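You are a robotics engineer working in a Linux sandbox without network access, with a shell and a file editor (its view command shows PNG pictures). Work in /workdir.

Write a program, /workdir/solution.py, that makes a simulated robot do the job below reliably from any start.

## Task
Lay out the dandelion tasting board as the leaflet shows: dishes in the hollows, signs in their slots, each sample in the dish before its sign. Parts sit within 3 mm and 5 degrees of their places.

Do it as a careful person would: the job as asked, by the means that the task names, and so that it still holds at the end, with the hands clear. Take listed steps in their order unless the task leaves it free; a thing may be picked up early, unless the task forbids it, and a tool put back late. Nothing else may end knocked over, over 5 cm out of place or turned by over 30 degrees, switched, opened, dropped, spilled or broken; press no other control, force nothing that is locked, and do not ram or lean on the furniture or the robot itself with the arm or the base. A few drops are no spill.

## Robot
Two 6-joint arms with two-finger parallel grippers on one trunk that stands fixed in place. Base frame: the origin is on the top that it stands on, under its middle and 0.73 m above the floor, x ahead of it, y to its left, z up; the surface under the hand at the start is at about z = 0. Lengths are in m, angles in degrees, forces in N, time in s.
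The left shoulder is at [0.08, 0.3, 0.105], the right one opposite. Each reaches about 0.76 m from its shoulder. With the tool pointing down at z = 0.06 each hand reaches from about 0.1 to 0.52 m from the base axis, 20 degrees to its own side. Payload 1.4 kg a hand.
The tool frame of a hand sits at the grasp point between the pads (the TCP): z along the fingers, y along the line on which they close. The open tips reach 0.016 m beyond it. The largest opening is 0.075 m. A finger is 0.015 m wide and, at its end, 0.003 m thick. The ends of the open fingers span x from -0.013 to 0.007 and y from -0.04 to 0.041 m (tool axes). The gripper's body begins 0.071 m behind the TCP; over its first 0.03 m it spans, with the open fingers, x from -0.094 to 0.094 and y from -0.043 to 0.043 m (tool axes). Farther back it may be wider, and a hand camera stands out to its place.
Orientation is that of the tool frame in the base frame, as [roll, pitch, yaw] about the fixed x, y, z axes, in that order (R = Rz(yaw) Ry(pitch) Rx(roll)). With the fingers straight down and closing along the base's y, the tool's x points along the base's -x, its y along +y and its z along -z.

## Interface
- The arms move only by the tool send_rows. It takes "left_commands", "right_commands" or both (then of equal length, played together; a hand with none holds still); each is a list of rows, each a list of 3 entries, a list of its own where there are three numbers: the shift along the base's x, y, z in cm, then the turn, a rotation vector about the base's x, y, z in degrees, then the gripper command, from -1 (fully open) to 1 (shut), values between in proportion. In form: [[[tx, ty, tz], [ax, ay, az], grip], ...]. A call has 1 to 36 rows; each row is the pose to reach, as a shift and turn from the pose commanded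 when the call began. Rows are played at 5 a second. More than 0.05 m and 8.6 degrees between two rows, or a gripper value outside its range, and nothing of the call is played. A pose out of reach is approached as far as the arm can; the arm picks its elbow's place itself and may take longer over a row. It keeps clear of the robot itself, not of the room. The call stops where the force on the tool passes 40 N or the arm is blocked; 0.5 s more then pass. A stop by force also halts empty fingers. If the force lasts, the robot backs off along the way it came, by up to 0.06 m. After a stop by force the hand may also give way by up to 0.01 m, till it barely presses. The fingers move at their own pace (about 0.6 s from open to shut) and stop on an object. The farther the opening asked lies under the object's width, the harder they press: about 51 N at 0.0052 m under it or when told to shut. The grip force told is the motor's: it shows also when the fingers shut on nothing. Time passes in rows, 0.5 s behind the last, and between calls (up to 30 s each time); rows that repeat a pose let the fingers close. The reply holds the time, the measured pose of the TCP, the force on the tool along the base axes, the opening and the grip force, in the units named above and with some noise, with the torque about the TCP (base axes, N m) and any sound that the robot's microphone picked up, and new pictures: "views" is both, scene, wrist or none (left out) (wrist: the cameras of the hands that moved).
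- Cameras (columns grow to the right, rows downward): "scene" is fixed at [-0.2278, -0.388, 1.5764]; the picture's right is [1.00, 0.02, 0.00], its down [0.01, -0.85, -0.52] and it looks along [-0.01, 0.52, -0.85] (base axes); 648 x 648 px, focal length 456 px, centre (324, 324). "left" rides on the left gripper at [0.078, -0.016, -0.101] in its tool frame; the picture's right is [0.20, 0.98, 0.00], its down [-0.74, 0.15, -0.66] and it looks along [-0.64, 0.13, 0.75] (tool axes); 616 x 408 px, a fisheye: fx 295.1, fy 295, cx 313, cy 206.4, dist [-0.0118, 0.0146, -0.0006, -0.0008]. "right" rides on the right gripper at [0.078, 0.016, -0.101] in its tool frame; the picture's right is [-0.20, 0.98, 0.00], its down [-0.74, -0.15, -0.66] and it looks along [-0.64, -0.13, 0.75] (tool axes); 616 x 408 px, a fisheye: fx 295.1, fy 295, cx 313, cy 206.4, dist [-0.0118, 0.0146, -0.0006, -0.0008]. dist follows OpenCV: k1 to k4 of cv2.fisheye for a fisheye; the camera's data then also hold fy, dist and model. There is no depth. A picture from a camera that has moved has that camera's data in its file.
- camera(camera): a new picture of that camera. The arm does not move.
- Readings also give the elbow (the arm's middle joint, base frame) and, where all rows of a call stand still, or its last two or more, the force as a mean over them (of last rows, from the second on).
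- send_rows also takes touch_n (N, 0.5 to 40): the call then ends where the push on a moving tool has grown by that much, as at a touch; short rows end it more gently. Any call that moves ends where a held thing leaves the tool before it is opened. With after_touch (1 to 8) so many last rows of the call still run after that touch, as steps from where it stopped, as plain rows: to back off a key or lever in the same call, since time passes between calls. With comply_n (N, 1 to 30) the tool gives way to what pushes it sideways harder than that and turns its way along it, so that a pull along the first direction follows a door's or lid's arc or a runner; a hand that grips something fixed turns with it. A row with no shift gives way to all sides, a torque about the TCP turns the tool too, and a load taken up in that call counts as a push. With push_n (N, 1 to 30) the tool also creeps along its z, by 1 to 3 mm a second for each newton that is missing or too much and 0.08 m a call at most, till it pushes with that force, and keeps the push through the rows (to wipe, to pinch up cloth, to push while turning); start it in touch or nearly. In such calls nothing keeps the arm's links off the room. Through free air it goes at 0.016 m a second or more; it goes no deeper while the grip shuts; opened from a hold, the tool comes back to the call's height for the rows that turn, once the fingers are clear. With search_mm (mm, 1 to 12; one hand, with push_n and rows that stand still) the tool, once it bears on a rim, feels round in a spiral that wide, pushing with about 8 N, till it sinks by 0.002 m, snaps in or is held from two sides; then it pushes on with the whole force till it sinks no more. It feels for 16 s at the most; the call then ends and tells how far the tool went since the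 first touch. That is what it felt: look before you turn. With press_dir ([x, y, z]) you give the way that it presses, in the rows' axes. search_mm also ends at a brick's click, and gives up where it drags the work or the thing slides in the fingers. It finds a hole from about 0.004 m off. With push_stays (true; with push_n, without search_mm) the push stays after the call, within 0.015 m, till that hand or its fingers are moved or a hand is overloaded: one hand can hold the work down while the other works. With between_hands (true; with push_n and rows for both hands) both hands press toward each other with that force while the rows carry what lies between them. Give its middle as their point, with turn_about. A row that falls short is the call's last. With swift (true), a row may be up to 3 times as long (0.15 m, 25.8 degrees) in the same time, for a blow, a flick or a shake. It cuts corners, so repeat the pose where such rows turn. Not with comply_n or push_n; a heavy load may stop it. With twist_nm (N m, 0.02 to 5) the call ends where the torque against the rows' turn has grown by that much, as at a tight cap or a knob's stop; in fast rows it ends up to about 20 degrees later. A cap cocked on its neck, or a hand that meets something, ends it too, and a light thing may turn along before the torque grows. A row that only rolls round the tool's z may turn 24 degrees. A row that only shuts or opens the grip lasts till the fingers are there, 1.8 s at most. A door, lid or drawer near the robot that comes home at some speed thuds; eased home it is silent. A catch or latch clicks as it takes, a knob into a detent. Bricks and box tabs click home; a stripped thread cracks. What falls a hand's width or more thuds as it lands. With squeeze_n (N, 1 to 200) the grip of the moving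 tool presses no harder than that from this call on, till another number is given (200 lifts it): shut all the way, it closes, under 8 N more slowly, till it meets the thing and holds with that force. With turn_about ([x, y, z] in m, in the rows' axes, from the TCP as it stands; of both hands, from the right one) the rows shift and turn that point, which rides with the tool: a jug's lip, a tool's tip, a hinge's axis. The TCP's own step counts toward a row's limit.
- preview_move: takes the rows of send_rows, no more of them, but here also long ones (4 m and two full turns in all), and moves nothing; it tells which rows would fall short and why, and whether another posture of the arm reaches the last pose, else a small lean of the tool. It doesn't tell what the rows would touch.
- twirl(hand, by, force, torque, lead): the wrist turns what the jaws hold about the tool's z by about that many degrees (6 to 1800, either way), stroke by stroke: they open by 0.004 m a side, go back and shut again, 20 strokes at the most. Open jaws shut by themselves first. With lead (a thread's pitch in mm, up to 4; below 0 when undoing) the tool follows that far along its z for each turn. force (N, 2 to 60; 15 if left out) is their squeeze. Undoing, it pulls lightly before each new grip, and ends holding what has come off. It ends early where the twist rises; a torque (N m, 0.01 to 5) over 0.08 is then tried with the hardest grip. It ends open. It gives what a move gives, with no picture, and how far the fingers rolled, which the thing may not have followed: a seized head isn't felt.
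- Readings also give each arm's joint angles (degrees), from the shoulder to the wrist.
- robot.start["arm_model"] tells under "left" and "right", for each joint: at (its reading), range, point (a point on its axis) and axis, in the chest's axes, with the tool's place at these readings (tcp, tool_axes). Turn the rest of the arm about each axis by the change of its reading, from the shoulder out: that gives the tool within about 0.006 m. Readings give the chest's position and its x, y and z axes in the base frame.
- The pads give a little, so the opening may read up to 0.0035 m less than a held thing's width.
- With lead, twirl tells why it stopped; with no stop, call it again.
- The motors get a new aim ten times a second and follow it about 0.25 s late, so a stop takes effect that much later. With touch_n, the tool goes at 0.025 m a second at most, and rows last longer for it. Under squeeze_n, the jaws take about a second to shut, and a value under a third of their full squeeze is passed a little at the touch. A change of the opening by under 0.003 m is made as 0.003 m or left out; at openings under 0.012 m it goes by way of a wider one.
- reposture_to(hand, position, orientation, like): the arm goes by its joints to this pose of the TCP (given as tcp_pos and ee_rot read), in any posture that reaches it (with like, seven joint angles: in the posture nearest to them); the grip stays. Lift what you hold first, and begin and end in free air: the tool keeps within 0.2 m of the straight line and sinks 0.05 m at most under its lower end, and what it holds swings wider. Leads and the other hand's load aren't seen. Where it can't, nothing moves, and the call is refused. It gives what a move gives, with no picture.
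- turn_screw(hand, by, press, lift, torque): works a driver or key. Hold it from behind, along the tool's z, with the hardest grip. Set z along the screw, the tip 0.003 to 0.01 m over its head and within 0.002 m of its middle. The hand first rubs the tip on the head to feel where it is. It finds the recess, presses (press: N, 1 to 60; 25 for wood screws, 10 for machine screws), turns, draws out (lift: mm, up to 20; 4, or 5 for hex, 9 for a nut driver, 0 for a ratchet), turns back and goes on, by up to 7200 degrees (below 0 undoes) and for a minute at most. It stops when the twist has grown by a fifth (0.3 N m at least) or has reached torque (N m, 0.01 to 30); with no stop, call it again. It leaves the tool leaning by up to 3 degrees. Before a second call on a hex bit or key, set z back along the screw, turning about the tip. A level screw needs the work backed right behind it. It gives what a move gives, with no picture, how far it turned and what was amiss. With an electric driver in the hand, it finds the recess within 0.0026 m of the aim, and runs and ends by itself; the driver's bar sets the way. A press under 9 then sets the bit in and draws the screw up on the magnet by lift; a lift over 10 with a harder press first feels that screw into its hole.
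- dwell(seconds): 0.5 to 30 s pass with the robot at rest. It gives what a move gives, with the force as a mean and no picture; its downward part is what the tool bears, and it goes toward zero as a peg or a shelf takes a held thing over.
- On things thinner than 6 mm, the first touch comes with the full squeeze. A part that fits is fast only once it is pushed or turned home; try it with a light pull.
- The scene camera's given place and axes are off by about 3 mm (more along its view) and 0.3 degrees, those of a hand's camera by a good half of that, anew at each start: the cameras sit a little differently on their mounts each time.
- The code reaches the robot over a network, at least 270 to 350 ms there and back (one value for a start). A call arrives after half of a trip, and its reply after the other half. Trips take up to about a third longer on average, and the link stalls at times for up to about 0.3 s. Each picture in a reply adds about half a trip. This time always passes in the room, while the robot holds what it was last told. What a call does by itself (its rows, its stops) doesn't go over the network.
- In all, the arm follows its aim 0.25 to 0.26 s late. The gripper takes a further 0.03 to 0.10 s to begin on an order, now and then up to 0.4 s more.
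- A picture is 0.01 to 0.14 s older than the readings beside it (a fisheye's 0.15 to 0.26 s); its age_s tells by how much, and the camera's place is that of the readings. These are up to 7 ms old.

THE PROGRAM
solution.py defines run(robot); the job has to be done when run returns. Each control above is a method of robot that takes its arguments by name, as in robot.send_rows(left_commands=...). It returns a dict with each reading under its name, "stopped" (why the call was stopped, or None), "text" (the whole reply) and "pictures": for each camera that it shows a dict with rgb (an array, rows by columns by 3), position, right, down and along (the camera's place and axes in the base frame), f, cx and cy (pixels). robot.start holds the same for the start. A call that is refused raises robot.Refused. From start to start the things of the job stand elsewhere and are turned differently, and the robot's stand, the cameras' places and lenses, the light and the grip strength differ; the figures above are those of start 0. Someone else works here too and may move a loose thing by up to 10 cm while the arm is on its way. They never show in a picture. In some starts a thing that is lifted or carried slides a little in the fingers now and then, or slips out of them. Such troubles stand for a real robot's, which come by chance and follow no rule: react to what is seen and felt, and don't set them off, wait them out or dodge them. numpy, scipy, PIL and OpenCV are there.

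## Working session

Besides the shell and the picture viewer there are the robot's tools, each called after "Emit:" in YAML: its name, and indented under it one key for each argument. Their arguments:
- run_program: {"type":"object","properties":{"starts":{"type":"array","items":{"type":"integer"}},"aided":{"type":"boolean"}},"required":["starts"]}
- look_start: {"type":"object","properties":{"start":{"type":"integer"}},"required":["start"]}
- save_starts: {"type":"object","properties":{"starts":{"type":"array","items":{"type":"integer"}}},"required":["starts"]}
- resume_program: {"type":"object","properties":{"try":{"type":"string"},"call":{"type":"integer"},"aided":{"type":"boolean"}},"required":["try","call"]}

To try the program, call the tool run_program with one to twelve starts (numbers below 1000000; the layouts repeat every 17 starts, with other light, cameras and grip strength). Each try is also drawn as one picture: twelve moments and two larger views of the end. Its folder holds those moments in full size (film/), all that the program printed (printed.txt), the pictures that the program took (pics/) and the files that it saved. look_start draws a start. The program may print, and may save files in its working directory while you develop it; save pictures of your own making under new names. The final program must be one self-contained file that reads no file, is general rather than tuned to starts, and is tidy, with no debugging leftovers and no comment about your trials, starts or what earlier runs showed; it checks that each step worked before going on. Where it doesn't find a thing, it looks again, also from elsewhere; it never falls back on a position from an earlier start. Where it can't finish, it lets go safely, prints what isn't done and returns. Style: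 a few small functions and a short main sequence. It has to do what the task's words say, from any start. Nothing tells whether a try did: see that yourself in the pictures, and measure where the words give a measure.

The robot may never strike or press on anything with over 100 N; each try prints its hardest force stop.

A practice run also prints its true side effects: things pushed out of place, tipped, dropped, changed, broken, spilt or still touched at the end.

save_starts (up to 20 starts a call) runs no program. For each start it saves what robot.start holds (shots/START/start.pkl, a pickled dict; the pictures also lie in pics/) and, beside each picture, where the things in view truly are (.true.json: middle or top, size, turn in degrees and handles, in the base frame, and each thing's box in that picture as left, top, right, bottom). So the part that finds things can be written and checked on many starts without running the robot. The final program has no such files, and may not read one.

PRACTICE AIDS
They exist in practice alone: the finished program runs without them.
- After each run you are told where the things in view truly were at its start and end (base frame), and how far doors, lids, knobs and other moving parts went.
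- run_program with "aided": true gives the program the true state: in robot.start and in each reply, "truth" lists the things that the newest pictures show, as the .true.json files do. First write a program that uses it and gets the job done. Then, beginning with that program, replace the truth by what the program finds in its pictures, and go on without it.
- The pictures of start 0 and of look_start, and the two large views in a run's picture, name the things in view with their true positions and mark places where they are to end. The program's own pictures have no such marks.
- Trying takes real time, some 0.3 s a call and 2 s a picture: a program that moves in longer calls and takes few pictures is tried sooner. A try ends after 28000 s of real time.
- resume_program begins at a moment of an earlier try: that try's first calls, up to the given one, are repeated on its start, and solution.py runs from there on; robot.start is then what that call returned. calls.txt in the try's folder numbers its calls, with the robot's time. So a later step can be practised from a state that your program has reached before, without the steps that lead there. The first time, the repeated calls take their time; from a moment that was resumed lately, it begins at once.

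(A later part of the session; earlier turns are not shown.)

```bash
cd /workdir/dev; ls; cat mk.sh; wc -l p?.py; cat p5.py
```

```text
a.txt
all_left0.png
all_left1.png
all_scene0.png
all_scene1.png
b.txt
base0.py
bfit.py
c1.pkl
c13.pkl
c3.pkl
chk.py
chk2.py
d0.py
dbg.py
ds0.pkl
ds11.pkl
ds12.pkl
ds15.pkl
ds2.pkl
ds20.pkl
ds5.pkl
ds8.pkl
ds9.pkl
e1.py
e2.py
e3.py
e4.py
ed.py
ev.py
evl.py
fallen.pkl
fits.pkl
geo.py
kin.py
lay.py
lg.py
m.png
m1.py
m2.png
m2.py
m3.py
m4.py
m5.py
m6.py
mfit.py
mk.sh
mont.py
obs.pkl
obs.py
off.py
old17
old18
old20
old21
old23
old24
old25
p1.py
p2.py
p3.py
p4.py
p4_old.py
p5.py
r24.txt
r25.txt
shp.py
sobs.pkl
summ.py
t1.py
t10.py
t11.py
t12.py
t13.py
t14.py
t15.py
t16.py
t17.py
t18.py
t19.py
t2.py
t20.py
t21.py
t22.py
t23.py
t24.py
t24h.py
t25.py
t26.py
t27.py
t28.py
t29.py
t3.py
t30.py
t31.py
t32.py
t33.py
t34.py
t35.py
t36.py
t37.py
t38.py
t39.py
t4.py
t40.py
t41.py
t42.py
t43.py
t44.py
t45.py
t46.py
t47.py
t48.py
t49.py
t5.py
t50.py
t51.py
t52.py
t53.py
t54.py
t55.py
t56.py
t57.py
t58.py
t59.py
t6.py
t60.py
t61.pkl
t61.py
t62.py
t63.py
t64.pkl
t64.py
t7.py
t8.py
t9.py
vis.py
#!/bin/bash
# mk.sh final | mk.sh dev "extra python"
cd /workdir/dev
if [ "$1" = final ]; then cat p1.py p2.py p3.py p4.py p5.py > ../solution.py
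else cat p1.py p2.py p3.py p4.py p5.py dbg.py > ../solution.py; echo "$2" >> ../solution.py; fi
python3 -m py_compile ../solution.py && wc -l ../solution.py
  265 p1.py
  382 p2.py
  217 p3.py
  298 p4.py
  267 p5.py
 1429 total


# ---------------------------------------------------------------- moving things

NUDGES = [(0, 0), (1.5, 0), (-1.5, 0), (0, 1.5), (0, -1.5), (3, 0), (-3, 0)]  # mm, to feel for a hole
AIMED_AT, ACCEPTED = 2.2, 2.7  # mm that a sample may seem off its place: at first, and after some moves
PARKED = shift(BASE[0] + 0.2, BASE[1], 0.2) @ pointing(20)


def grasp_frame(bench, part):
    """The frame to grasp a part by: in a dish the fingers have room only along its walls."""
    dish = bench.dish_under(part, part.pose)
    local = inv(dish.pose) @ part.pose if dish else None
    if dish is None or part.name == 'bloom' or abs(local[0, 0]) < 0.9:
        return part.pose
    return dish.pose @ placed(local[0, 3], 0, local[2, 3] + 2.5 * MM, 180 * round(heading(local) / 180))


def take_hold(bench, part, grasp):
    """Close in on a part, looking again on the way down, and grip it."""
    arm, guess = bench.arm, part.pose

    def look_again(picture):
        seen = bench.refit(part, picture, guess, 2)
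        if seen.support < 0.45 or apart(seen.pose, guess)[0] > 0.012:
            raise Trouble(f'the {part.name} is no longer where it was')
        part.pose = seen.pose
        return grasp_frame(bench, part) @ grasp.tool

    arm.gap = grasp.gap
    part.tried.append(grasp.tilt)
    tool = look_again(bench.go(above(arm, grasp_frame(bench, part) @ grasp.tool, 0.06)))
    tool = look_again(arm.settle(shift(z=CLEAR) @ tool, 1))
    for learn, lag in ((0.6, 8), (0.3, 6), (0, 5)):
        tool = look_again(arm.settle(tool, learn))
        if arm.held_up() > lag * MM:
            raise Trouble(f'the fingers do not get down beside the {part.name}')
        if apart(arm.pose(), tool)[0] < 2 * MM:
            break
    arm.grip(0, part.kind.squeeze)
    picture = arm.look()
    if part in bench.samples:
        part.pose = fit([picture], part.shape, part.pose, (1.5, 8, 0.5, 0.5, 0.5, 10), bench.others(part)).pose
    bench.load, bench.grasp, bench.held = part, grasp, inv(arm.pose()) @ part.pose
    bench.source, bench.taken_at = part.pose, arm.pose()
    if not holds(bench):
        raise Trouble(f'the {part.name} is not between the fingers')
    if part not in bench.samples:
        bench.held = squared(bench.held, 1)  # the pads square a part that has flat sides


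def holds(bench):
    width = bench.grasp.width if bench.load else np.inf
    return bench.arm.gap == 0 and 0.6 * width - 2 * MM < bench.arm.opening() < width + 6 * MM


def sight_load(bench, picture):
    """The pose of the held part in the tool's frame, for it may slide in the fingers."""
    part, tool = bench.load, bench.arm.pose()
    if not holds(bench):
        raise Trouble(f'the {part.name} has left the fingers')

    def slid(down, pitch):
        held = shift(z=0.01 + down) @ turn(1, rad(pitch)) @ shift(z=-0.01) @ bench.held
        return fit([picture], part.shape, tool @ held, (2.5, 1.5, 2.5, 1, 2.5, 1.5), bench.others(part),
                   pivot=apply(inv(held), (0, 0, 0.01)))

    seen = slid(0, 0)
    if seen.support < 0.65:
        best = best_of(slid(down, pitch) for down in (0, 5 * MM) for pitch in (-30, -15, 0, 15, 30))
        if best.support > seen.support + 0.2:
            seen, bench.held = best, inv(tool) @ best.pose
    if seen.support < 0.45:
        raise Trouble(f'the {part.name} has shifted in the fingers')
    part.pose = seen.pose
    return inv(tool) @ seen.pose


def rise(arm, height):
    """Go straight up out of whatever the hand is in, then on to a height above where it was."""
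    start = arm.pose_at(arm.aim)
    if arm.reaches(shift(z=CLEAR) @ start):
        arm.slide(shift(z=CLEAR) @ start)
    arm.slide(above(arm, start, height), 0.02)


def carry_to(bench, goal):
    """Lift the held part and lower it to a goal, steering by what the camera sees."""
    arm, part = bench.arm, bench.load
    spin = inv(bench.board.pose @ part.place) @ goal
    home = norm(spin[:3, 3]) < 0.1 * MM
    spin = shift(*MM * np.array(SEEMS_HELD.get(part.name, (0, 0)))) @ spin

    def aim(picture):
        held = sight_load(bench, picture)
        return (bench.sight_place(part, picture) @ spin if home else goal) @ inv(held)

    def hover(tool, height, offset):
        for learn in (0.6, 0.5, 0.4, 0.4):
            tool = aim(arm.settle(offset @ shift(z=height) @ tool, learn))
            if arm.held_up() > 5 * MM:
                raise Trouble(f'something is in the way of the {part.name}')
            if norm((arm.pose() - offset @ tool)[:2, 3]) < 0.9 * MM:
                break
        return tool

    def sinks(nudge, tool):
        offset = shift(*MM * np.array(nudge))
        tool = hover(tool, part.kind.depth + 3 * MM, offset)
        arm.settle(offset @ shift(z=-3 * MM) @ tool, 0)
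        return (arm.pose() - tool)[2, 3] < 0.55 * part.kind.depth

    rise(arm, 0.08 if part in bench.signs else 0.065)
    tool = aim(bench.go(above(arm, goal @ inv(bench.held), 0.07 if part in bench.signs else 0.05)))
    tool = aim(arm.settle(shift(z=part.kind.depth + 0.01) @ tool, 1))
    if home and part in bench.samples:
        tool = hover(tool, part.kind.depth + 3 * MM, np.eye(4))
        hover(tool, (4 if part.name == 'lettuce' else 1) * MM, np.eye(4))
    elif not home and not bench.in_holder(part, goal):
        arm.settle(tool, 0)
    elif not any(sinks(nudge, tool) for nudge in NUDGES):
        raise Trouble(f'the {part.name} does not go in')
    part.pose = bench.board.pose @ part.place if home else goal


def let_go(bench):
    """Open the fingers a little and rise; where a dish's walls stop them, try again higher up."""
    arm, part = bench.arm, bench.load
    tight = part and bench.dish_under(part, part.pose)
    for _ in range(4 if part else 0):
        gap = min(arm.opening() + (3 if tight else 6) * MM, WIDEST)
        arm.grip(gap)
        if not tight or arm.opening() > gap - 0.6 * MM:
            break
        arm.grip(0, part.kind.squeeze)
        arm.settle(shift(z=2.5 * MM) @ arm.pose_at(arm.aim), 0)
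    bench.load = None
    rise(arm, 0.065)


def holder_goal(bench, signs, home):
    """The free pose, a few centimetres from home at most, in which the holder's signs are best reached."""
    holder = bench.holder
    wrists = [inv(holder.pose) @ shift(z=CLEAR) @ sign.pose @ grasps_of(sign)[0].tool @ shift(*-HAND) for sign in signs]

    def is_free(goal):
        ways = [apply(between(holder.pose, goal, share), footprint(HOLDER.corners)) for share in (0.5, 1)]
        return clearance(np.vstack(ways), [thing for thing in bench.others(holder) if thing not in signs]) > 8 * MM

    goals = [home @ placed(x, y, 0, yaw) for yaw in range(-20, 21, 5)
             for x, y, _ in grid(range(-36, 37, 6), range(-36, 37, 6), [0]) if np.hypot(x, y) < 0.037]
    goals.sort(key=lambda goal: max(norm((goal @ wrist)[:3, 3] - BASE) for wrist in wrists))
    return next(filter(is_free, goals), home)


def within_reach(arm, sign):
    return any(arm.reaches(shift(z=CLEAR) @ inward(sign.pose @ grasp.tool, -4 * MM))
               for grasp in grasps_of(sign).values() if grasp.tilt < 35)


def draw_holder(bench, home):
    """If some sign is hard to reach, draw the holder a little closer by its nearest sign."""
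    arm, holder = bench.arm, bench.holder
    signs = [sign for sign in bench.signs if bench.in_holder(sign, sign.pose)]
    if all(within_reach(arm, sign) for sign in signs):
        return True
    sign = min(signs, key=lambda sign: norm(sign.pose[:2, 3] - BASE[:2]))
    bench.find(sign)
    picks = usable(arm, sign.kind, sign.pose, grasps_of(sign), bench.obstacles(sign))
    if not picks:
        raise Trouble('the signs are out of reach')
    goal = holder_goal(bench, signs, home)
    take_hold(bench, sign, grasps_of(sign)[pairs(picks, picks)[0][1]])
    start = arm.pose()
    try:
        for _ in range(2):
            arm.settle(goal @ inv(holder.pose) @ start, 0, 0.004)
        arm.settle(level(arm.pose() @ inv(start)) @ start, 0)
    finally:
        bench.follow(holder, level(arm.pose() @ inv(start) @ holder.pose))
        sign.pose = arm.pose() @ bench.held
        let_go(bench)
    sign.tried.pop()
    return True


def move(bench, part):
    """Take a part to its place, or to a spot from which the next grasp can."""
    start, place = grasp_frame(bench, part), bench.board.pose @ part.place
    if part in bench.samples and not bench.dish_under(part, place):
        raise Trouble(f'there is no dish for the {part.name}')
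    grasp, frame, goal = plan(bench.arm, part, start, place, bench.obstacles(part))
    part.pose = part.pose @ inv(start) @ frame
    take_hold(bench, part, grasp)
    carry_to(bench, goal)
    let_go(bench)
    part.tried.pop()


def put_back(bench, by_sight):
    """Take the load back to where it came from."""
    arm, tool = bench.arm, bench.taken_at
    if by_sight:
        return carry_to(bench, bench.source)
    rise(arm, 0.065)
    bench.go(above(arm, tool, 0.06))
    arm.settle(shift(z=CLEAR) @ tool, 1)
    arm.settle(shift(z=2 * MM) @ tool, 0)
    bench.load.pose = bench.source


def recover(bench, trouble):
    """Put back what the hand still holds, and bring the hand up."""
    print('Trying again:', trouble)
    part = bench.load
    for by_sight in (True, False):
        with contextlib.suppress(Trouble):
            if holds(bench):
                put_back(bench, by_sight)
            break
    lost = part and not holds(bench)
    with contextlib.suppress(Trouble):
        let_go(bench)
    if lost:
        part.pose = None


def attempt(bench, step, *args):
    """Take a step and give its result; after a trouble, recover and give None."""
    try:
        return step(*args)
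    except Trouble as trouble:
        recover(bench, trouble)


def lay(bench, part, moves=7):
    """Move a part, at most so many times, until a look shows it in its place. Tells if it does."""
    for left in range(moves, -1, -1):
        done = attempt(bench, bench.in_place, part, AIMED_AT if left > 4 else ACCEPTED)
        if done or part.pose is None:
            return done
        if left and done is not None:
            attempt(bench, move, bench, part)
    return False


def lay_out(bench):
    """Lay the dishes, the signs and the samples, then look at each once more. Gives those not in place."""
    for dish in bench.dishes:
        lay(bench, dish)
    home = bench.holder.pose
    for _ in range(4):
        if attempt(bench, draw_holder, bench, home):
            break
    for part in bench.signs + bench.samples:
        lay(bench, part)
    return [part for part in bench.parts if not lay(bench, part, moves=2)]


def run(robot):
    bench = Bench(Arm(robot))
    if not any(attempt(bench, bench.survey, twist) for twist in (0, 12, -6)):
        print('Nothing is laid out: the board or a sign is not to be found.')
        return
    undone = lay_out(bench)
    attempt(bench, bench.go, PARKED)
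    print('Not in its place: ' + ', '.join(part.name for part in undone) if undone else 'The board is laid out.')
```

```bash
cd /workdir/dev; cat p1.py p2.py
```

```text
"""Lay out the dandelion tasting board with the left arm and the camera on its wrist.

Lengths are in metres and poses are 4x4 matrices. The world frame lies on the table.
A thing's own frame lies under its middle, with x pointing away from the robot once
the thing is in its place.
"""
import collections
import contextlib
import copy
import functools
import itertools

import cv2
import numpy as np
from scipy.ndimage import gaussian_filter1d
from scipy.optimize import least_squares
from scipy.spatial import ConvexHull
from scipy.spatial.transform import Rotation

inv, norm, rad = np.linalg.inv, np.linalg.norm, np.radians
MM = 0.001


class Trouble(Exception):
    """A step did not work out; the table has to be looked over again."""


# ---------------------------------------------------------------- poses

def shift(x=0.0, y=0.0, z=0.0):
    pose = np.eye(4)
    pose[:3, 3] = x, y, z
    return pose


def turn(axis, angle):
    """Turn about the x, y or z axis (0, 1, 2) by an angle in radians."""
    pose, i, j = np.eye(4), (axis + 1) % 3, (axis + 2) % 3
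    pose[i, i] = pose[j, j] = np.cos(angle)
    pose[j, i], pose[i, j] = np.sin(angle), -np.sin(angle)
    return pose


def placed(x, y, z=0.0, yaw=0.0):
    return shift(x, y, z) @ turn(2, rad(yaw))


def pointing(tilt=0.0, lean=0.0):
    """Fingers down and closing along y, their tips tilted ahead and leaning to the left."""
    return turn(0, rad(lean)) @ turn(1, np.pi - rad(tilt))


def to_pose(step):
    pose = shift(*step[:3])
    pose[:3, :3] = cv2.Rodrigues(np.array(step[3:6], float))[0]
    return pose


def to_step(pose):
    return np.r_[pose[:3, 3], Rotation.from_matrix(pose[:3, :3]).as_rotvec()]


def apply(pose, points):
    return np.asarray(points) @ pose[:3, :3].T + pose[:3, 3]


def heading(pose):
    return np.degrees(np.arctan2(pose[1, 0], pose[0, 0]))


def level(pose, z=0.0):
    return placed(*pose[:2, 3], z, heading(pose))


def apart(a, b):
    """Distance and angle (degrees) between two poses."""
    step = to_step(inv(a) @ b)
    return norm(step[:3]), np.degrees(norm(step[3:]))


def squared(pose, axis, pivot=(0, 0, 0)):
    """The pose turned a little about a pivot, so that the nearest of its own axes lies along this axis."""
    own = np.argmax(np.abs(pose[axis, :3]))
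    turned = to_pose([0, 0, 0, *np.cross(pose[:3, own] * np.sign(pose[axis, own]), np.eye(3)[axis])])
    return shift(*pivot) @ turned @ inv(shift(*pivot)) @ pose


def between(a, b, share):
    turned = to_pose(share * to_step(inv(a) @ b))
    return shift(*(share * (b - a)[:3, 3])) @ a @ shift(*-turned[:3, 3]) @ turned


# ---------------------------------------------------------------- arm

BASE = np.array([0.06, 0.3, 0.105])
SHOULDER, UPPER_ARM, FOREARM, WRIST = 0.02, 0.264, (-0.06, 0, 0.245), 0.0741
HAND = np.array([0.044, 0, 0.1661])
LOWEST, HIGHEST = rad([-140, -83, 27, -83, 8, -112]), rad([165, 113, 170, 83, 172, 112])
WIDEST = 0.075
BACKLASH = rad(0.18)
SHAKE = rad([1, 1, -1, 1, 1, -1])  # turns every joint, yet hardly moves the fingertips


def forward(q):
    """Tool pose for six joint angles."""
    return (shift(*BASE) @ turn(2, -q[0]) @ shift(SHOULDER) @ turn(1, q[1]) @ shift(z=UPPER_ARM)
            @ turn(1, q[2]) @ shift(*FOREARM) @ turn(1, q[3]) @ shift(z=WRIST)
            @ turn(0, np.pi / 2 - q[4]) @ turn(2, -q[5]) @ shift(*HAND))


def inverse(pose):
    """Joint angles for a tool pose; the elbow comes out straight where the pose is too far."""
    wrist = pose[:3, 3] - pose[:3, :3] @ HAND - BASE
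    azimuth = np.arctan2(wrist[1], wrist[0])
    m = turn(2, -azimuth) @ pose
    pitch = np.arctan2(m[0, 2], m[2, 2]) % (2 * np.pi)
    out = np.hypot(wrist[0], wrist[1]) - SHOULDER - WRIST * np.sin(pitch)
    up = wrist[2] - WRIST * np.cos(pitch)
    lower, crook = norm(FOREARM), np.arctan2(-FOREARM[0], FOREARM[2])
    bend = np.arccos(np.clip((out**2 + up**2 - UPPER_ARM**2 - lower**2) / (2 * UPPER_ARM * lower), -1, 1))
    lift = np.arctan2(out, up) - np.arctan2(lower * np.sin(bend), UPPER_ARM + lower * np.cos(bend))
    return np.array([-azimuth, lift, bend + crook, pitch - lift - bend - crook,
                     np.pi / 2 + np.arcsin(np.clip(m[1, 2], -1, 1)), -np.arctan2(m[1, 0], m[1, 1])])


def row_count(a, b):
    """How many rows it takes from one set of joint angles to another."""
    distance, angle = apart(forward(a), forward(b))
    return int(max(distance / 0.04, angle / 7)) + 1


def tool_reading(reply):
    pose = shift(*reply['left_tcp_pos'])
    pose[:3, :3] = Rotation.from_euler('xyz', reply['left_ee_rot'], degrees=True).as_matrix()
    return pose


class Arm:
    """The left arm. It takes true poses: its calibration turns them into joint readings."""

    def __init__(self, robot):
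        self.robot, self.reply = robot, robot.start
        view = robot.start['pictures']['left']
        camera = shift(*view['position'])
        camera[:3, :3] = Rotation.from_matrix(np.c_[view['right'], view['down'], view['along']]).as_matrix()
        self.given_mount = inv(tool_reading(self.reply)) @ camera
        self.aim = self.sent = self.first_joints = self.joints()
        self.sag = np.zeros(6)  # how far each joint has to be told beyond its aim
        self.gap, self.squeeze, self.slack = WIDEST, 20, 0.0
        self.set_errors(np.zeros(18))

    def set_errors(self, errors):
        """Errors of the six joint readings, of the arm's stand and of the camera's mount."""
        self.errors, self.offsets = errors, errors[:6]
        drift = forward(self.first_joints) - forward(self.first_joints + self.offsets)
        self.stand = to_pose(errors[6:12]) @ shift(*drift[:3, 3])
        self.from_world = inv(self.stand)
        self.mount = to_pose(errors[12:]) @ self.given_mount

    def joints(self):
        return inverse(tool_reading(self.reply))

    def opening(self):
        return self.reply['left_opening']

    def pose_at(self, q):
        return self.stand @ forward(q + self.offsets)

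    def joints_for(self, pose):
        return inverse(self.from_world @ pose) - self.offsets

    def true_joints(self):
        return self.joints() + [self.slack, 0, 0, 0, 0, 0]

    def pose(self):
        return self.pose_at(self.true_joints())

    def reaches(self, pose, spare=0.0):
        q = self.joints_for(pose)
        return bool(np.all(q > LOWEST + rad(spare)) and np.all(q < HIGHEST - rad(spare)))

    def rows(self, path):
        """Joint angles as rows for the robot."""
        origin, grip = forward(self.sent), float(np.clip(1 - 2 * self.gap / WIDEST, -1, 1))
        return [[(100 * (pose - origin)[:3, 3]).tolist(), np.degrees(to_step(pose @ inv(origin))[3:]).tolist(), grip]
                for pose in map(forward, path)]

    def allows(self, poses, gap):
        """Whether the robot's check against its own body lets the hand, so far open, go through these poses."""
        if gap != self.gap:
            self.grip(gap)
        path = [self.joints_for(pose) for pose in poses]
        rows = self.rows(list(np.linspace(self.aim, path[0], 7)[1:]) + path[1:])
        return 'fall short' not in self.robot.preview_move(left_commands=rows)['text']

    def play(self, path, view=False):
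        """Move through a list of joint angles."""
        stops = [self.sent] + [np.clip(q + self.sag, LOWEST - rad(1), HIGHEST + rad(1)) for q in path]
        orders = np.vstack([np.linspace(a, b, row_count(a, b) + 1)[1:] for a, b in zip(stops, stops[1:])])
        swung = [step for step in np.diff(stops, axis=0)[:, 0] if abs(step) > 2 * BACKLASH]
        self.slack = -BACKLASH * np.sign(swung[-1]) if swung else self.slack
        while len(orders):
            chunk, orders = orders[:36], orders[36:]
            shown = 'wrist' if view and not len(orders) else 'none'
            try:
                self.reply = self.robot.send_rows(left_commands=self.rows(chunk), views=shown, squeeze_n=self.squeeze)
            except self.robot.Refused as refusal:
                raise Trouble(refusal) from refusal
            self.sent = chunk[-1]
            if self.reply['stopped']:
                self.aim = self.sent = self.joints()
                raise Trouble(self.reply['stopped'])
            if 'out of reach' in self.reply['text']:
                self.aim, self.sent = self.joints(), self.joints() + self.sag
                raise Trouble('the arm is in its own way')
        self.aim = path[-1]

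    def rows_along(self, course, pace):
        """Joint angles along course(0..1), easing in and out, about `pace` apart at most."""
        poses = [forward(course(share)) for share in np.linspace(0, 1, 9)]
        steps = np.array([apart(a, b) for a, b in zip(poses, poses[1:])])
        count = int(8 * np.pi / 2 * max(steps[:, 0].max() / pace, steps[:, 1].max() / 6)) + 1
        return [course(0.5 - 0.5 * np.cos(np.pi * k / count)) for k in range(1, count + 1)]

    def line_to(self, goal, pace):
        if not self.reaches(goal, -1):
            raise Trouble('the arm does not reach that far')
        start = self.pose_at(self.aim)
        return self.rows_along(lambda share: self.joints_for(between(start, goal, share)), pace)

    def slide(self, goal, pace=0.012):
        """Go to a pose along a straight line."""
        self.play(self.line_to(goal, pace))

    def swing(self, *goals):
        """Go through poses by the joints, and take a picture at the last."""
        stops = [self.aim] + [self.joints_for(goal) for goal in goals]
        path = [q for a, b in zip(stops, stops[1:]) for q in self.rows_along(lambda share: a + share * (b - a), 0.03)]
        self.play(path + stops[-1:] * 8, view=True)
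        return Picture(self)

    def settle(self, goal, learn=0.6, pace=0.012):
        """Slide to a pose, shake off the joints' friction and take a picture.

        The share `learn` of what the joints then lack is made up for in later moves. A share
        under 1 is for moves that may end on something, and is kept from making the arm press.
        """
        path = self.line_to(goal, pace)
        self.play(path + [path[-1] + SHAKE * k / 10 * (-1)**k for k in range(10, -1, -1)] + path[-1:], view=True)
        most = rad(2.5 if learn == 1 else 0.25)
        self.sag = np.clip(self.sag + np.clip(learn * (self.aim - self.joints()), -most, most), -rad(2.5), rad(2.5))
        self.slack = 0.0
        return Picture(self)

    def held_up(self):
        """How far the hand has stayed above its aim."""
        return (self.pose() - self.pose_at(self.aim))[2, 3]

    def grip(self, gap, squeeze=20):
        self.gap, self.squeeze = gap, squeeze
        self.play([self.aim] * 6)

    def look(self):
        self.play([self.aim], view=True)
        return Picture(self)


# ---------------------------------------------------------------- what the things look like

# Colours as (log R/G, log B/G), measured against the grey of the gripper.
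COLOURS = {
    'grey': [(0, 0)], 'table': [(0.07, -0.16), (0.03, -0.11), (0.11, -0.21)],
    'wood': [(0.19, -0.16), (0.24, -0.22)], 'brick': [(0.35, -0.15)],
    'root': [(0.18, -0.29), (0.23, -0.37)], 'sprig': [(-0.3, -0.58), (-0.38, -0.8), (-0.5, -1.2)],
    'lettuce': [(-0.05, -0.16), (-0.09, -0.33), (-0.17, -0.55), (-0.23, -0.85)],
    'bloom': [(0.02, -0.75), (0.07, -1.1), (0.13, -1.5)], 'yellow': [(0.2, -1.1), (0.18, -0.85)],
    'red': [(0.72, -0.09), (0.55, -0.07)], 'green': [(-0.41, -0.37)], 'blue': [(-0.32, 0.38)],
}
BOARD_TOP, HOLLOW_FLOOR, SLOT_FLOOR = 0.026, 0.020, 0.010
DISH_FLOOR = HOLLOW_FLOOR + 0.004
HOLLOW_X, SLOT_X = -0.018, 0.0616
ROWS = {'root': -0.12, 'bloom': -0.04, 'sprig': 0.04, 'lettuce': 0.12}


def grid(xs, ys, zs):
    """Every point with these coordinates, which are given in millimetres."""
    return np.array(list(itertools.product(xs, ys, zs))) * MM


def ring(half_x, half_y, z, corner=0.0):
    """Corners of a level rounded rectangle, given in millimetres, anticlockwise."""
    angles = rad([0, 45, 90] if corner else [0])
    return MM * np.array([(sx * (half_x - corner) + corner * np.cos(a + k * np.pi / 2),
                           sy * (half_y - corner) + corner * np.sin(a + k * np.pi / 2), z)
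                          for k, (sx, sy) in enumerate([(1, 1), (-1, 1), (-1, -1), (1, -1)]) for a in angles])


def spindle(sections, squash):
    """Body along x through oval sections (x, y, z, half width), given in millimetres."""
    return MM * np.array([(x, y + r * np.cos(a), z + squash * r * np.sin(a))
                          for x, y, z, r in sections for a in rad(np.arange(0, 360, 30))])


def dots(starts, ends, spacing):
    """Evenly spread points on segments, and the segments' directions there."""
    lengths = norm(ends - starts, axis=1)
    marks = np.arange(spacing / 2, lengths.sum(), spacing)
    index = np.searchsorted(np.cumsum(lengths), marks)
    ways = ((ends - starts) / lengths[:, None])[index]
    return ends[index] - ways * (np.cumsum(lengths)[index] - marks)[:, None], ways


def around(corners, spacing=4 * MM):
    return dots(corners, np.roll(corners, -1, axis=0), spacing)


class Shape:
    """Convex parts of one colour, lines with the bright side on their left, and a search pattern."""

    def __init__(self, colour, parts, inside=(), outside=(), lines=(), spacing=2 * MM, ragged=2):
        self.colour, self.spacing, self.ragged = colour, spacing, ragged
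        self.parts = [ConvexHull(part) for part in parts]
        self.lines = [np.hstack(around(line, step)) for line, step in lines]
        self.inside, self.outside = np.array(inside), np.array(outside)
        self.corners = np.vstack(parts)
        self.low, self.high = self.corners.min(0), self.corners.max(0)
        self.middle = np.mean(inside if len(inside) else self.corners, axis=0)
        self.bulk = {'sprig': 10, 'lettuce': 5}.get(colour, 0) * MM  # where along x most of its colour lies

    def probes(self):
        """Points of the search pattern, and their weights."""
        inside, outside = len(self.inside), len(self.outside)
        return np.r_[self.inside, self.outside], np.r_[[1 / inside] * inside, [-1 / outside] * outside]

    def crossed(self, eye, points, margin=0.0):
        """For each part: how far toward each point a ray from the eye enters it (inf: never)."""
        entries = []
        for part in self.parts:
            planes = part.equations
            slope = (points - eye) @ planes[:, :3].T
            hit = (margin - planes[:, :3] @ eye - planes[:, 3]) / np.where(slope == 0, 1e-12, slope)
            enter, leave = np.where(slope < 0, hit, 0).max(1), np.where(slope >= 0, hit, np.inf).min(1)
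            entries.append(np.where(enter < leave, enter, np.inf))
        return np.array(entries)

    def showing(self, planes, eye):
        return planes @ np.r_[eye, 1] > 0

    def outline(self, eye):
        """Points of the silhouette seen from the eye, with directions that leave it on their left."""
        found = []
        for number, part in enumerate(self.parts):
            facing = self.showing(part.equations, eye)
< truncated lines 354-358 >
...(0)
            found.append(np.c_[points, ways][~covered])
        return np.vstack(found)

    def marks(self, eye):
        """Groups of edge marks as seen from the eye, each with the feature that rises across them."""
        return [(line, 'light') for line in self.lines] + [(self.outline(eye), self.colour)]


class Board(Shape):
    """Told by its hollows, its slots and the edges of its top; its sides mirror the table."""

    def outline(self, eye):
        marks = super().outline(eye)
        return marks[marks[:, 2] > BOARD_TOP - MM]


class Dish(Shape):
    """Four bright walls, told by their silhouette and by the rim where it hides the floor."""

    def __init__(self):
        walls = [grid((a, b), (-24, 24), (0, 22)) for a, b in ((-52, -48), (48, 52))]
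        walls += [grid((-50, 50), (a, b), (0, 22)) for a, b in ((-26, -22), (22, 26))]
        super().__init__(None, walls, around(ring(50.8, 24.8, 22, 6))[0],
                         np.r_[around(ring(57, 31, 22, 9))[0], around(ring(45, 19, 22, 3))[0]],
                         [(ring(49.4, 23.4, 22, 4.5)[::-1], 2 * MM)])
        bevel = ring(49.65, 23.65, 0, 3.5)
        self.body = Shape(None, [np.r_[bevel, ring(52.15, 26.15, 2.5, 6), ring(52.15, 26.15, 22, 6)]])

    def marks(self, eye):
        rim = self.lines[0]
        hiding = np.cross(rim[:, 3:], eye - rim[:, :3])[:, 2] > 0
        return [(self.body.outline(eye), 'light'), (rim[hiding], 'light')]


class Sample(Shape):
    def __init__(self, colour, bodies, half_width, middle, ragged=2):
        length = np.abs(np.vstack(bodies)[:, 0]).max() / MM
        inside = around(ring(length - 9, half_width - 7, middle, min(half_width - 8, 9)))[0]
        outside = around(ring(length + 9, half_width + 11, middle, half_width + 5))[0]
        super().__init__(colour, bodies, inside, outside, ragged=ragged)


class Root(Sample):
    """Its cut ends are pale, so the colour of the bark ends at their upper edges."""

    def showing(self, planes, eye):
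        return super().showing(planes, eye) & (planes[:, 3] > -0.035)


class Lettuce(Sample):
    """Its pale half is told by brightness and its green half by colour."""

    def marks(self, eye):
        marks = self.outline(eye)
        return [(marks[marks[:, 0] < 0], 'light'), (marks[marks[:, 0] >= 0], self.colour)]


def sign_shape(colour):
    parts = [grid((-3, 3), (-23, 23), (38, 64)), grid((-3, 3), (-7, 7), (0, 45))]
    inside = np.r_[grid([0], range(-18, 19, 6), (41, 61)), grid([0], (-19, 19), [51]), grid([0], [0], [26])]
    outside = np.r_[grid([0], (-30, 30), (41, 51, 61)), grid([0], (-16, 16), [26]), grid([0], (-15, 0, 15), [78])]
    return Shape(colour, parts, inside, outside, spacing=1.2 * MM)


def finger(side, gap, sections):
    return np.array([(x, side * (gap / 2 / MM + y), z) for z, far, near, thick in sections
                     for x in (far, near) for y in (0, thick)]) * MM


# Sections of a finger in the tool frame: z, far x, near x, thickness.
FINGER = [(16, -7, 6, 2.5), (-11, -27, 7, 6.5), (-53, -42, 6.5, 24.5), (-70, -48, 7, 27)]
# Sections of the long samples: x, y, z, half width.
ROOT = [(-44.9, 1, 11, 10.3), (-26.2, 2.7, 10.8, 9.1), (-12.5, 1.8, 10.6, 9.2), (3.4, -1.1, 9.7, 8.6),
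        (20.4, -3.8, 8.5, 8.1), (42.5, -2.8, 9.6, 7.2)]
SPRIG = [(-29.2, -0.5, 8, 1), (-20, -0.7, 7.4, 7.3), (-10.8, -1.1, 8.3, 8.9), (8.8, -1, 9.1, 15.1),
         (20.2, 0.2, 10.1, 14.3), (33, 0.9, 7.5, 13.5), (42.5, 2.5, 10, 6)]
LETTUCE = [(-42.5, -0.3, 9, 7.4), (-27.1, -0.4, 11.4, 13.1), (-4.1, -0.6, 13.1, 16.4), (4.3, -0.6, 13.5, 17.6),
           (23, -0.2, 12.6, 15.4), (32.5, -0.4, 11.8, 12.4), (41.9, 0.3, 9.6, 5.4)]
BLOOM = [(3, 12), (13.2, 21), (18, 13)]  # z, radius
HOLES = [(ring(53, 27.3, 26)[::-1] + (HOLLOW_X, y, 0), 5 * MM) for y in ROWS.values()]
SLOTS = [(ring(3.5, 7.5, 26)[::-1] + (SLOT_X, y, 0), 1.5 * MM) for y in ROWS.values()]

BOARD = Board('wood', [grid((-85, 85), (-170, 170), (0, 26))], around(ring(76, 160, 26), 0.01)[0],
              around(ring(112, 190, 26), 0.01)[0], HOLES + SLOTS, spacing=5 * MM)
DISH = Dish()
SIGNS = {'root': sign_shape('red'), 'bloom': sign_shape('yellow'),
         'sprig': sign_shape('green'), 'lettuce': sign_shape('blue')}
SAMPLES = {
    'sprig': Sample('sprig', [spindle(SPRIG[:3], 0.6), spindle(SPRIG[2:], 0.6)], 14, 10, 5),
    'lettuce': Lettuce('lettuce', [spindle(LETTUCE, 0.85)], 17, 14),
    'root': Root('root', [spindle(ROOT[k:k + 2], 0.93) for k in range(5)], 11, 10),
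    'bloom': Sample('bloom', [np.vstack([ring(r + 0.1, r + 0.1, z, r) for z, r in BLOOM])], 20, 11, 6),
}


class Thing:
    """A shape at a pose. A part of the set also has a kind and a place in the board's frame."""

    def __init__(self, name, shape, pose=None, kind=None, place=None):
        self.name, self.shape, self.pose, self.kind, self.place = name, shape, pose, kind, place
        self.tried = []  # tilts of the grasps that have not worked on it

    def covers(self, pose):
        """Whether a pose lies over or under this thing."""
        return bool(np.all(np.abs(apply(inv(self.pose), pose[:3, 3]))[:2] < self.shape.high[:2]))


# ---------------------------------------------------------------- pictures

def read(image, pixels):
    pixels = pixels.astype(np.float32)
    return cv2.remap(image, pixels[..., 0], pixels[..., 1], cv2.INTER_LINEAR)


class Picture:
    """The arm's newest wrist picture."""

    def __init__(self, arm):
        self.arm, self.joints, self.view = arm, arm.true_joints(), arm.reply['pictures']['left']
        self.free = self.free_of_gripper(arm.opening())

    def camera(self):
        return self.arm.pose_at(self.joints) @ self.arm.mount

    def pixels(self, points):
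        """Where points in the camera's frame show."""
        view, off = self.view, np.maximum(np.hypot(points[..., 0], points[..., 1]), 1e-9)
        angle = np.arctan2(off, points[..., 2])
        bent = angle * np.polyval([*view['dist'][::-1], 1], np.minimum(angle, 1.3)**2)
        return points[..., :2] * (bent / off)[..., None] * (view['f'], view['fy']) + (view['cx'], view['cy'])

    def free_of_gripper(self, gap):
        free = np.zeros(self.view['rgb'].shape[:2], np.uint8)
        cv2.circle(free, (round(self.view['cx']), round(self.view['cy'])), 318, 1, -1)
        free[315:, 100:500] = free[:1] = free[-1:] = free[:, :1] = free[:, -1:] = 0
        for side, k in itertools.product((-1, 1), range(len(FINGER) - 1)):
            spots = self.pixels(apply(inv(self.arm.mount), finger(side, gap, FINGER[k:k + 2])))
            cv2.fillConvexPoly(free, cv2.convexHull(spots.round().astype(np.int32)), 0)
        return cv2.erode(free, np.ones((5, 5), np.uint8)).astype(np.float32)

    @functools.lru_cache(maxsize=3)
    def rgb(self):
        return cv2.GaussianBlur(self.view['rgb'].astype(np.float32), (0, 0), 0.6) + 4

    @functools.lru_cache(maxsize=3)
    def tint(self):
        tint = np.log(self.rgb()[..., ::2] / self.rgb()[..., 1:2])
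        return np.maximum(tint - np.median(tint[360:400, 220:400], axis=(0, 1)), np.float32([-9, -1.5]))

    def feature(self, name):
        """Brightness ('light'), thin bright lines (None), or likeness to a colour from 0 to 1."""
        def distance(tints):
            red, blue = cv2.split(self.tint())
            return functools.reduce(np.minimum, (cv2.magnitude(red - u, 0.7 * (blue - v)) for u, v in tints))

        if name == 'light':
            return np.log(self.rgb().mean(2))
        if name is None:
            ridges = cv2.morphologyEx(self.feature('light'), cv2.MORPH_TOPHAT, np.ones((11, 11)))
            return np.clip(ridges / 0.3, 0, 1) * (norm(self.tint() - COLOURS['table'][1], axis=2) < 0.12)
        other = distance([tint for key, tints in COLOURS.items() if key != name for tint in tints])
        return np.clip(2 * other / (other + distance(COLOURS[name])) - 0.5, 0, 1)


def search(pictures, shape, height, centre, radius, count=1):
    """The best (score, pose) matches of a shape that stands at this height near the centre."""
    cell = (5 if shape is BOARD else 2) * MM
    probes, weights = shape.probes()
    size = int(norm(probes[:, :2], axis=1).max() / cell) + 2
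    span = np.arange(-int(radius / cell) - size, int(radius / cell) + size + 1) * cell
    xs, ys = np.meshgrid(centre[0] + span, centre[1] + span)
    layers = {z: top_view(pictures, shape.colour, np.dstack([xs, ys, np.full_like(xs, height + z)]))
              for z in np.unique(probes[:, 2])}
    best, yaws = np.full(xs.shape, -1.0), np.zeros(xs.shape)
    for yaw in range(-90, 90, 6 if shape in (BOARD, DISH) else 12):
        cells = np.round(apply(placed(0, 0, 0, yaw), probes)[:, :2] / cell).astype(int) + size
        score = 0
        for z, layer in layers.items():
            kernel, own = np.zeros((2 * size + 1,) * 2, np.float32), probes[:, 2] == z
            np.add.at(kernel, (cells[own, 1], cells[own, 0]), weights[own])
            score = score + cv2.filter2D(layer, -1, kernel, borderType=cv2.BORDER_CONSTANT)
        best, yaws = np.maximum(best, score), np.where(score > best, yaw, yaws)
    best[np.hypot(xs - centre[0], ys - centre[1]) > radius] = -1
    found = []
    for _ in range(count):
        at = np.unravel_index(best.argmax(), best.shape)
        found.append((best[at], placed(xs[at], ys[at], height, yaws[at])))
        best[np.hypot(xs - xs[at], ys - ys[at]) < 0.05] = -1
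    return found


def tumble(pictures, shape, pose, turns):
    """Shake a shape about a rough pose, by so many degrees at first, until it covers its colour in all pictures."""
    probes, weights = shape.probes()
    spread, random, best = np.r_[[0.012] * 3, rad(turns)], np.random.default_rng(0), np.zeros((1, 6))
    centre = pose @ shift(*shape.middle)
    for scale in 0.8**np.arange(12):
        trials = random.choice(best, 3000) + scale * spread * random.normal(size=(3000, 6))
        points = (probes - shape.middle) @ Rotation.from_rotvec(-trials[:, 3:]).as_matrix() + trials[:, None, :3]
        score = sum(read(picture.free * (picture.feature(shape.colour) - 0.5),
                         picture.pixels(apply(inv(picture.camera()) @ centre, points))) for picture in pictures)
        best = trials[np.argsort(-score @ weights)[:150]]
    return centre @ to_pose(best[0]) @ shift(*-shape.middle)


def top_view(pictures, feature, points):
    """A feature (less one half) at points of the world, blended from all pictures that show them."""
    total, weight = 0, 1e-9
    for picture in pictures:
        local = apply(inv(picture.camera()), points)
        pixels = picture.pixels(local)
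        trust = read(picture.free, pixels) / (np.sum(local**2, -1) / 0.04)**3
        total, weight = total + trust * (read(picture.feature(feature), pixels) - 0.5), weight + trust
    return cv2.GaussianBlur((total / weight).astype(np.float32), (0, 0), 0.6)


def find_edges(picture, marks, feature, to_camera, reach):
    """Look for an edge across each mark (point and direction), up to `reach` pixels away.

    Gives the pixels found, the normals and a weight: 0 for no edge, -1 where the view is blocked.
    """
    at = picture.pixels(apply(to_camera, marks[:, :3]))
    way = picture.pixels(apply(to_camera, marks[:, :3] + 1e-4 * marks[:, 3:])) - at
    normals = way[:, ::-1] * (1, -1) / norm(way, axis=1)[:, None]
    steps = np.arange(-reach - 3, reach + 3.1, 0.5)
    across = at[:, None] + steps[:, None] * normals[:, None]
    profile, free = read(picture.feature(feature), across), read(picture.free, across) > 0.99
    rise = (profile[:, 8:-4] - profile[:, 4:-8]) * (free[:, 8:-4] & free[:, 4:-8])
    rise = gaussian_filter1d(rise, 0.8, axis=0) / (0.25 if feature == 'light' else 0.6)
    peak = np.argmax(rise * np.exp(-0.5 * (steps[6:-6] / (0.8 * reach))**2), axis=1)
    rows = np.arange(len(marks))[:, None]
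    strength = rise[rows[:, 0], peak]
    # The edge lies where the colour is halfway between those on its two sides.
    half = 3 if feature == 'light' else 5
    colours = read(picture.rgb(), across[rows, peak[:, None] + 6 + np.arange(-half, half + 1)])
    change = colours[:, -1:] - colours[:, :1]
    share = np.sum((colours - colours[:, :1]) * change, 2) / np.maximum(np.sum(change**2, 2), 1)
    offset = steps[peak + 6] + 0.5 * (half + 0.5 - np.clip(share, 0, 1).sum(1))
    weight = np.where(free[:, len(steps) // 2], np.minimum(strength, 1) * (strength > 0.25), -1)
    return np.c_[at + offset[:, None] * normals, normals, weight]


def measure(picture, shape, pose, others, reach):
    """The marks of a shape that the camera can see, each with the pixel, normal and weight of an edge near it."""
    camera, found = picture.camera(), [np.zeros((0, 8))]
    for marks, feature in shape.marks(apply(inv(pose), camera[:3, 3])):
        if len(marks):
            found.append(np.c_[marks[:, :3], find_edges(picture, marks, feature, inv(camera) @ pose, reach)])
    found = np.vstack(found)
    for other in others:
        local = inv(other.pose)
        margin = (-1 if other.shape is BOARD else 2.5 if shape is BOARD else 1) * MM
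        entry = other.shape.crossed(apply(local, camera[:3, 3]), apply(local @ pose, found[:, :3]), margin)
        found = found[(entry >= 1).all(0)]
    return found[found[:, 7] >= 0]


Fit = collections.namedtuple('Fit', 'pose support count information')


def fit(pictures, shape, pose, spread, others=(), reaches=(12, 8, 5, 3, 2), pivot=(0, 0, 0)):
    """Move a shape until its edges lie on those in the pictures.

    `spread` says how far off the given pose may be: millimetres along its axes, then degrees
    about them, through the pivot.
    """
    def moved(step):
        return pose @ shift(*pivot) @ to_pose(step) @ inv(shift(*pivot))

    def misses(step):
        return np.concatenate([np.sum((picture.pixels(apply(camera @ moved(step), marks[:, :3])) - marks[:, 3:5])
                                      * marks[:, 5:7], 1) for picture, camera, marks in zip(pictures, cameras, edges)])

    spread = np.r_[MM * np.array(spread[:3]), rad(spread[3:])]
    cameras, step = [inv(picture.camera()) for picture in pictures], np.zeros(6)
    for reach in np.maximum(reaches, shape.ragged):
        edges = [measure(picture, shape, moved(step), others, reach) for picture in pictures]
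        weights = np.vstack(edges)[:, 7]
        if len(weights) < 20:
            return Fit(pose, 0.0, 0, np.zeros((6, 6)))
        for _ in range(4):
            miss = misses(step)
            slopes = np.array([misses(step + nudge) - miss for nudge in 1e-5 * np.eye(6)]) / 1e-5
            weighted = slopes * weights / shape.ragged**2 / (1 + (miss / max(0.8 * reach, 1.5))**2)**2
            information = weighted @ slopes.T
            step -= np.linalg.solve(information + np.diag(spread**-2.0), weighted @ miss + step / spread**2)
    agree = (weights > 0) & (np.abs(miss) < 0.75 * reach)
    return Fit(moved(step), agree.mean(), agree.sum(), information)
```

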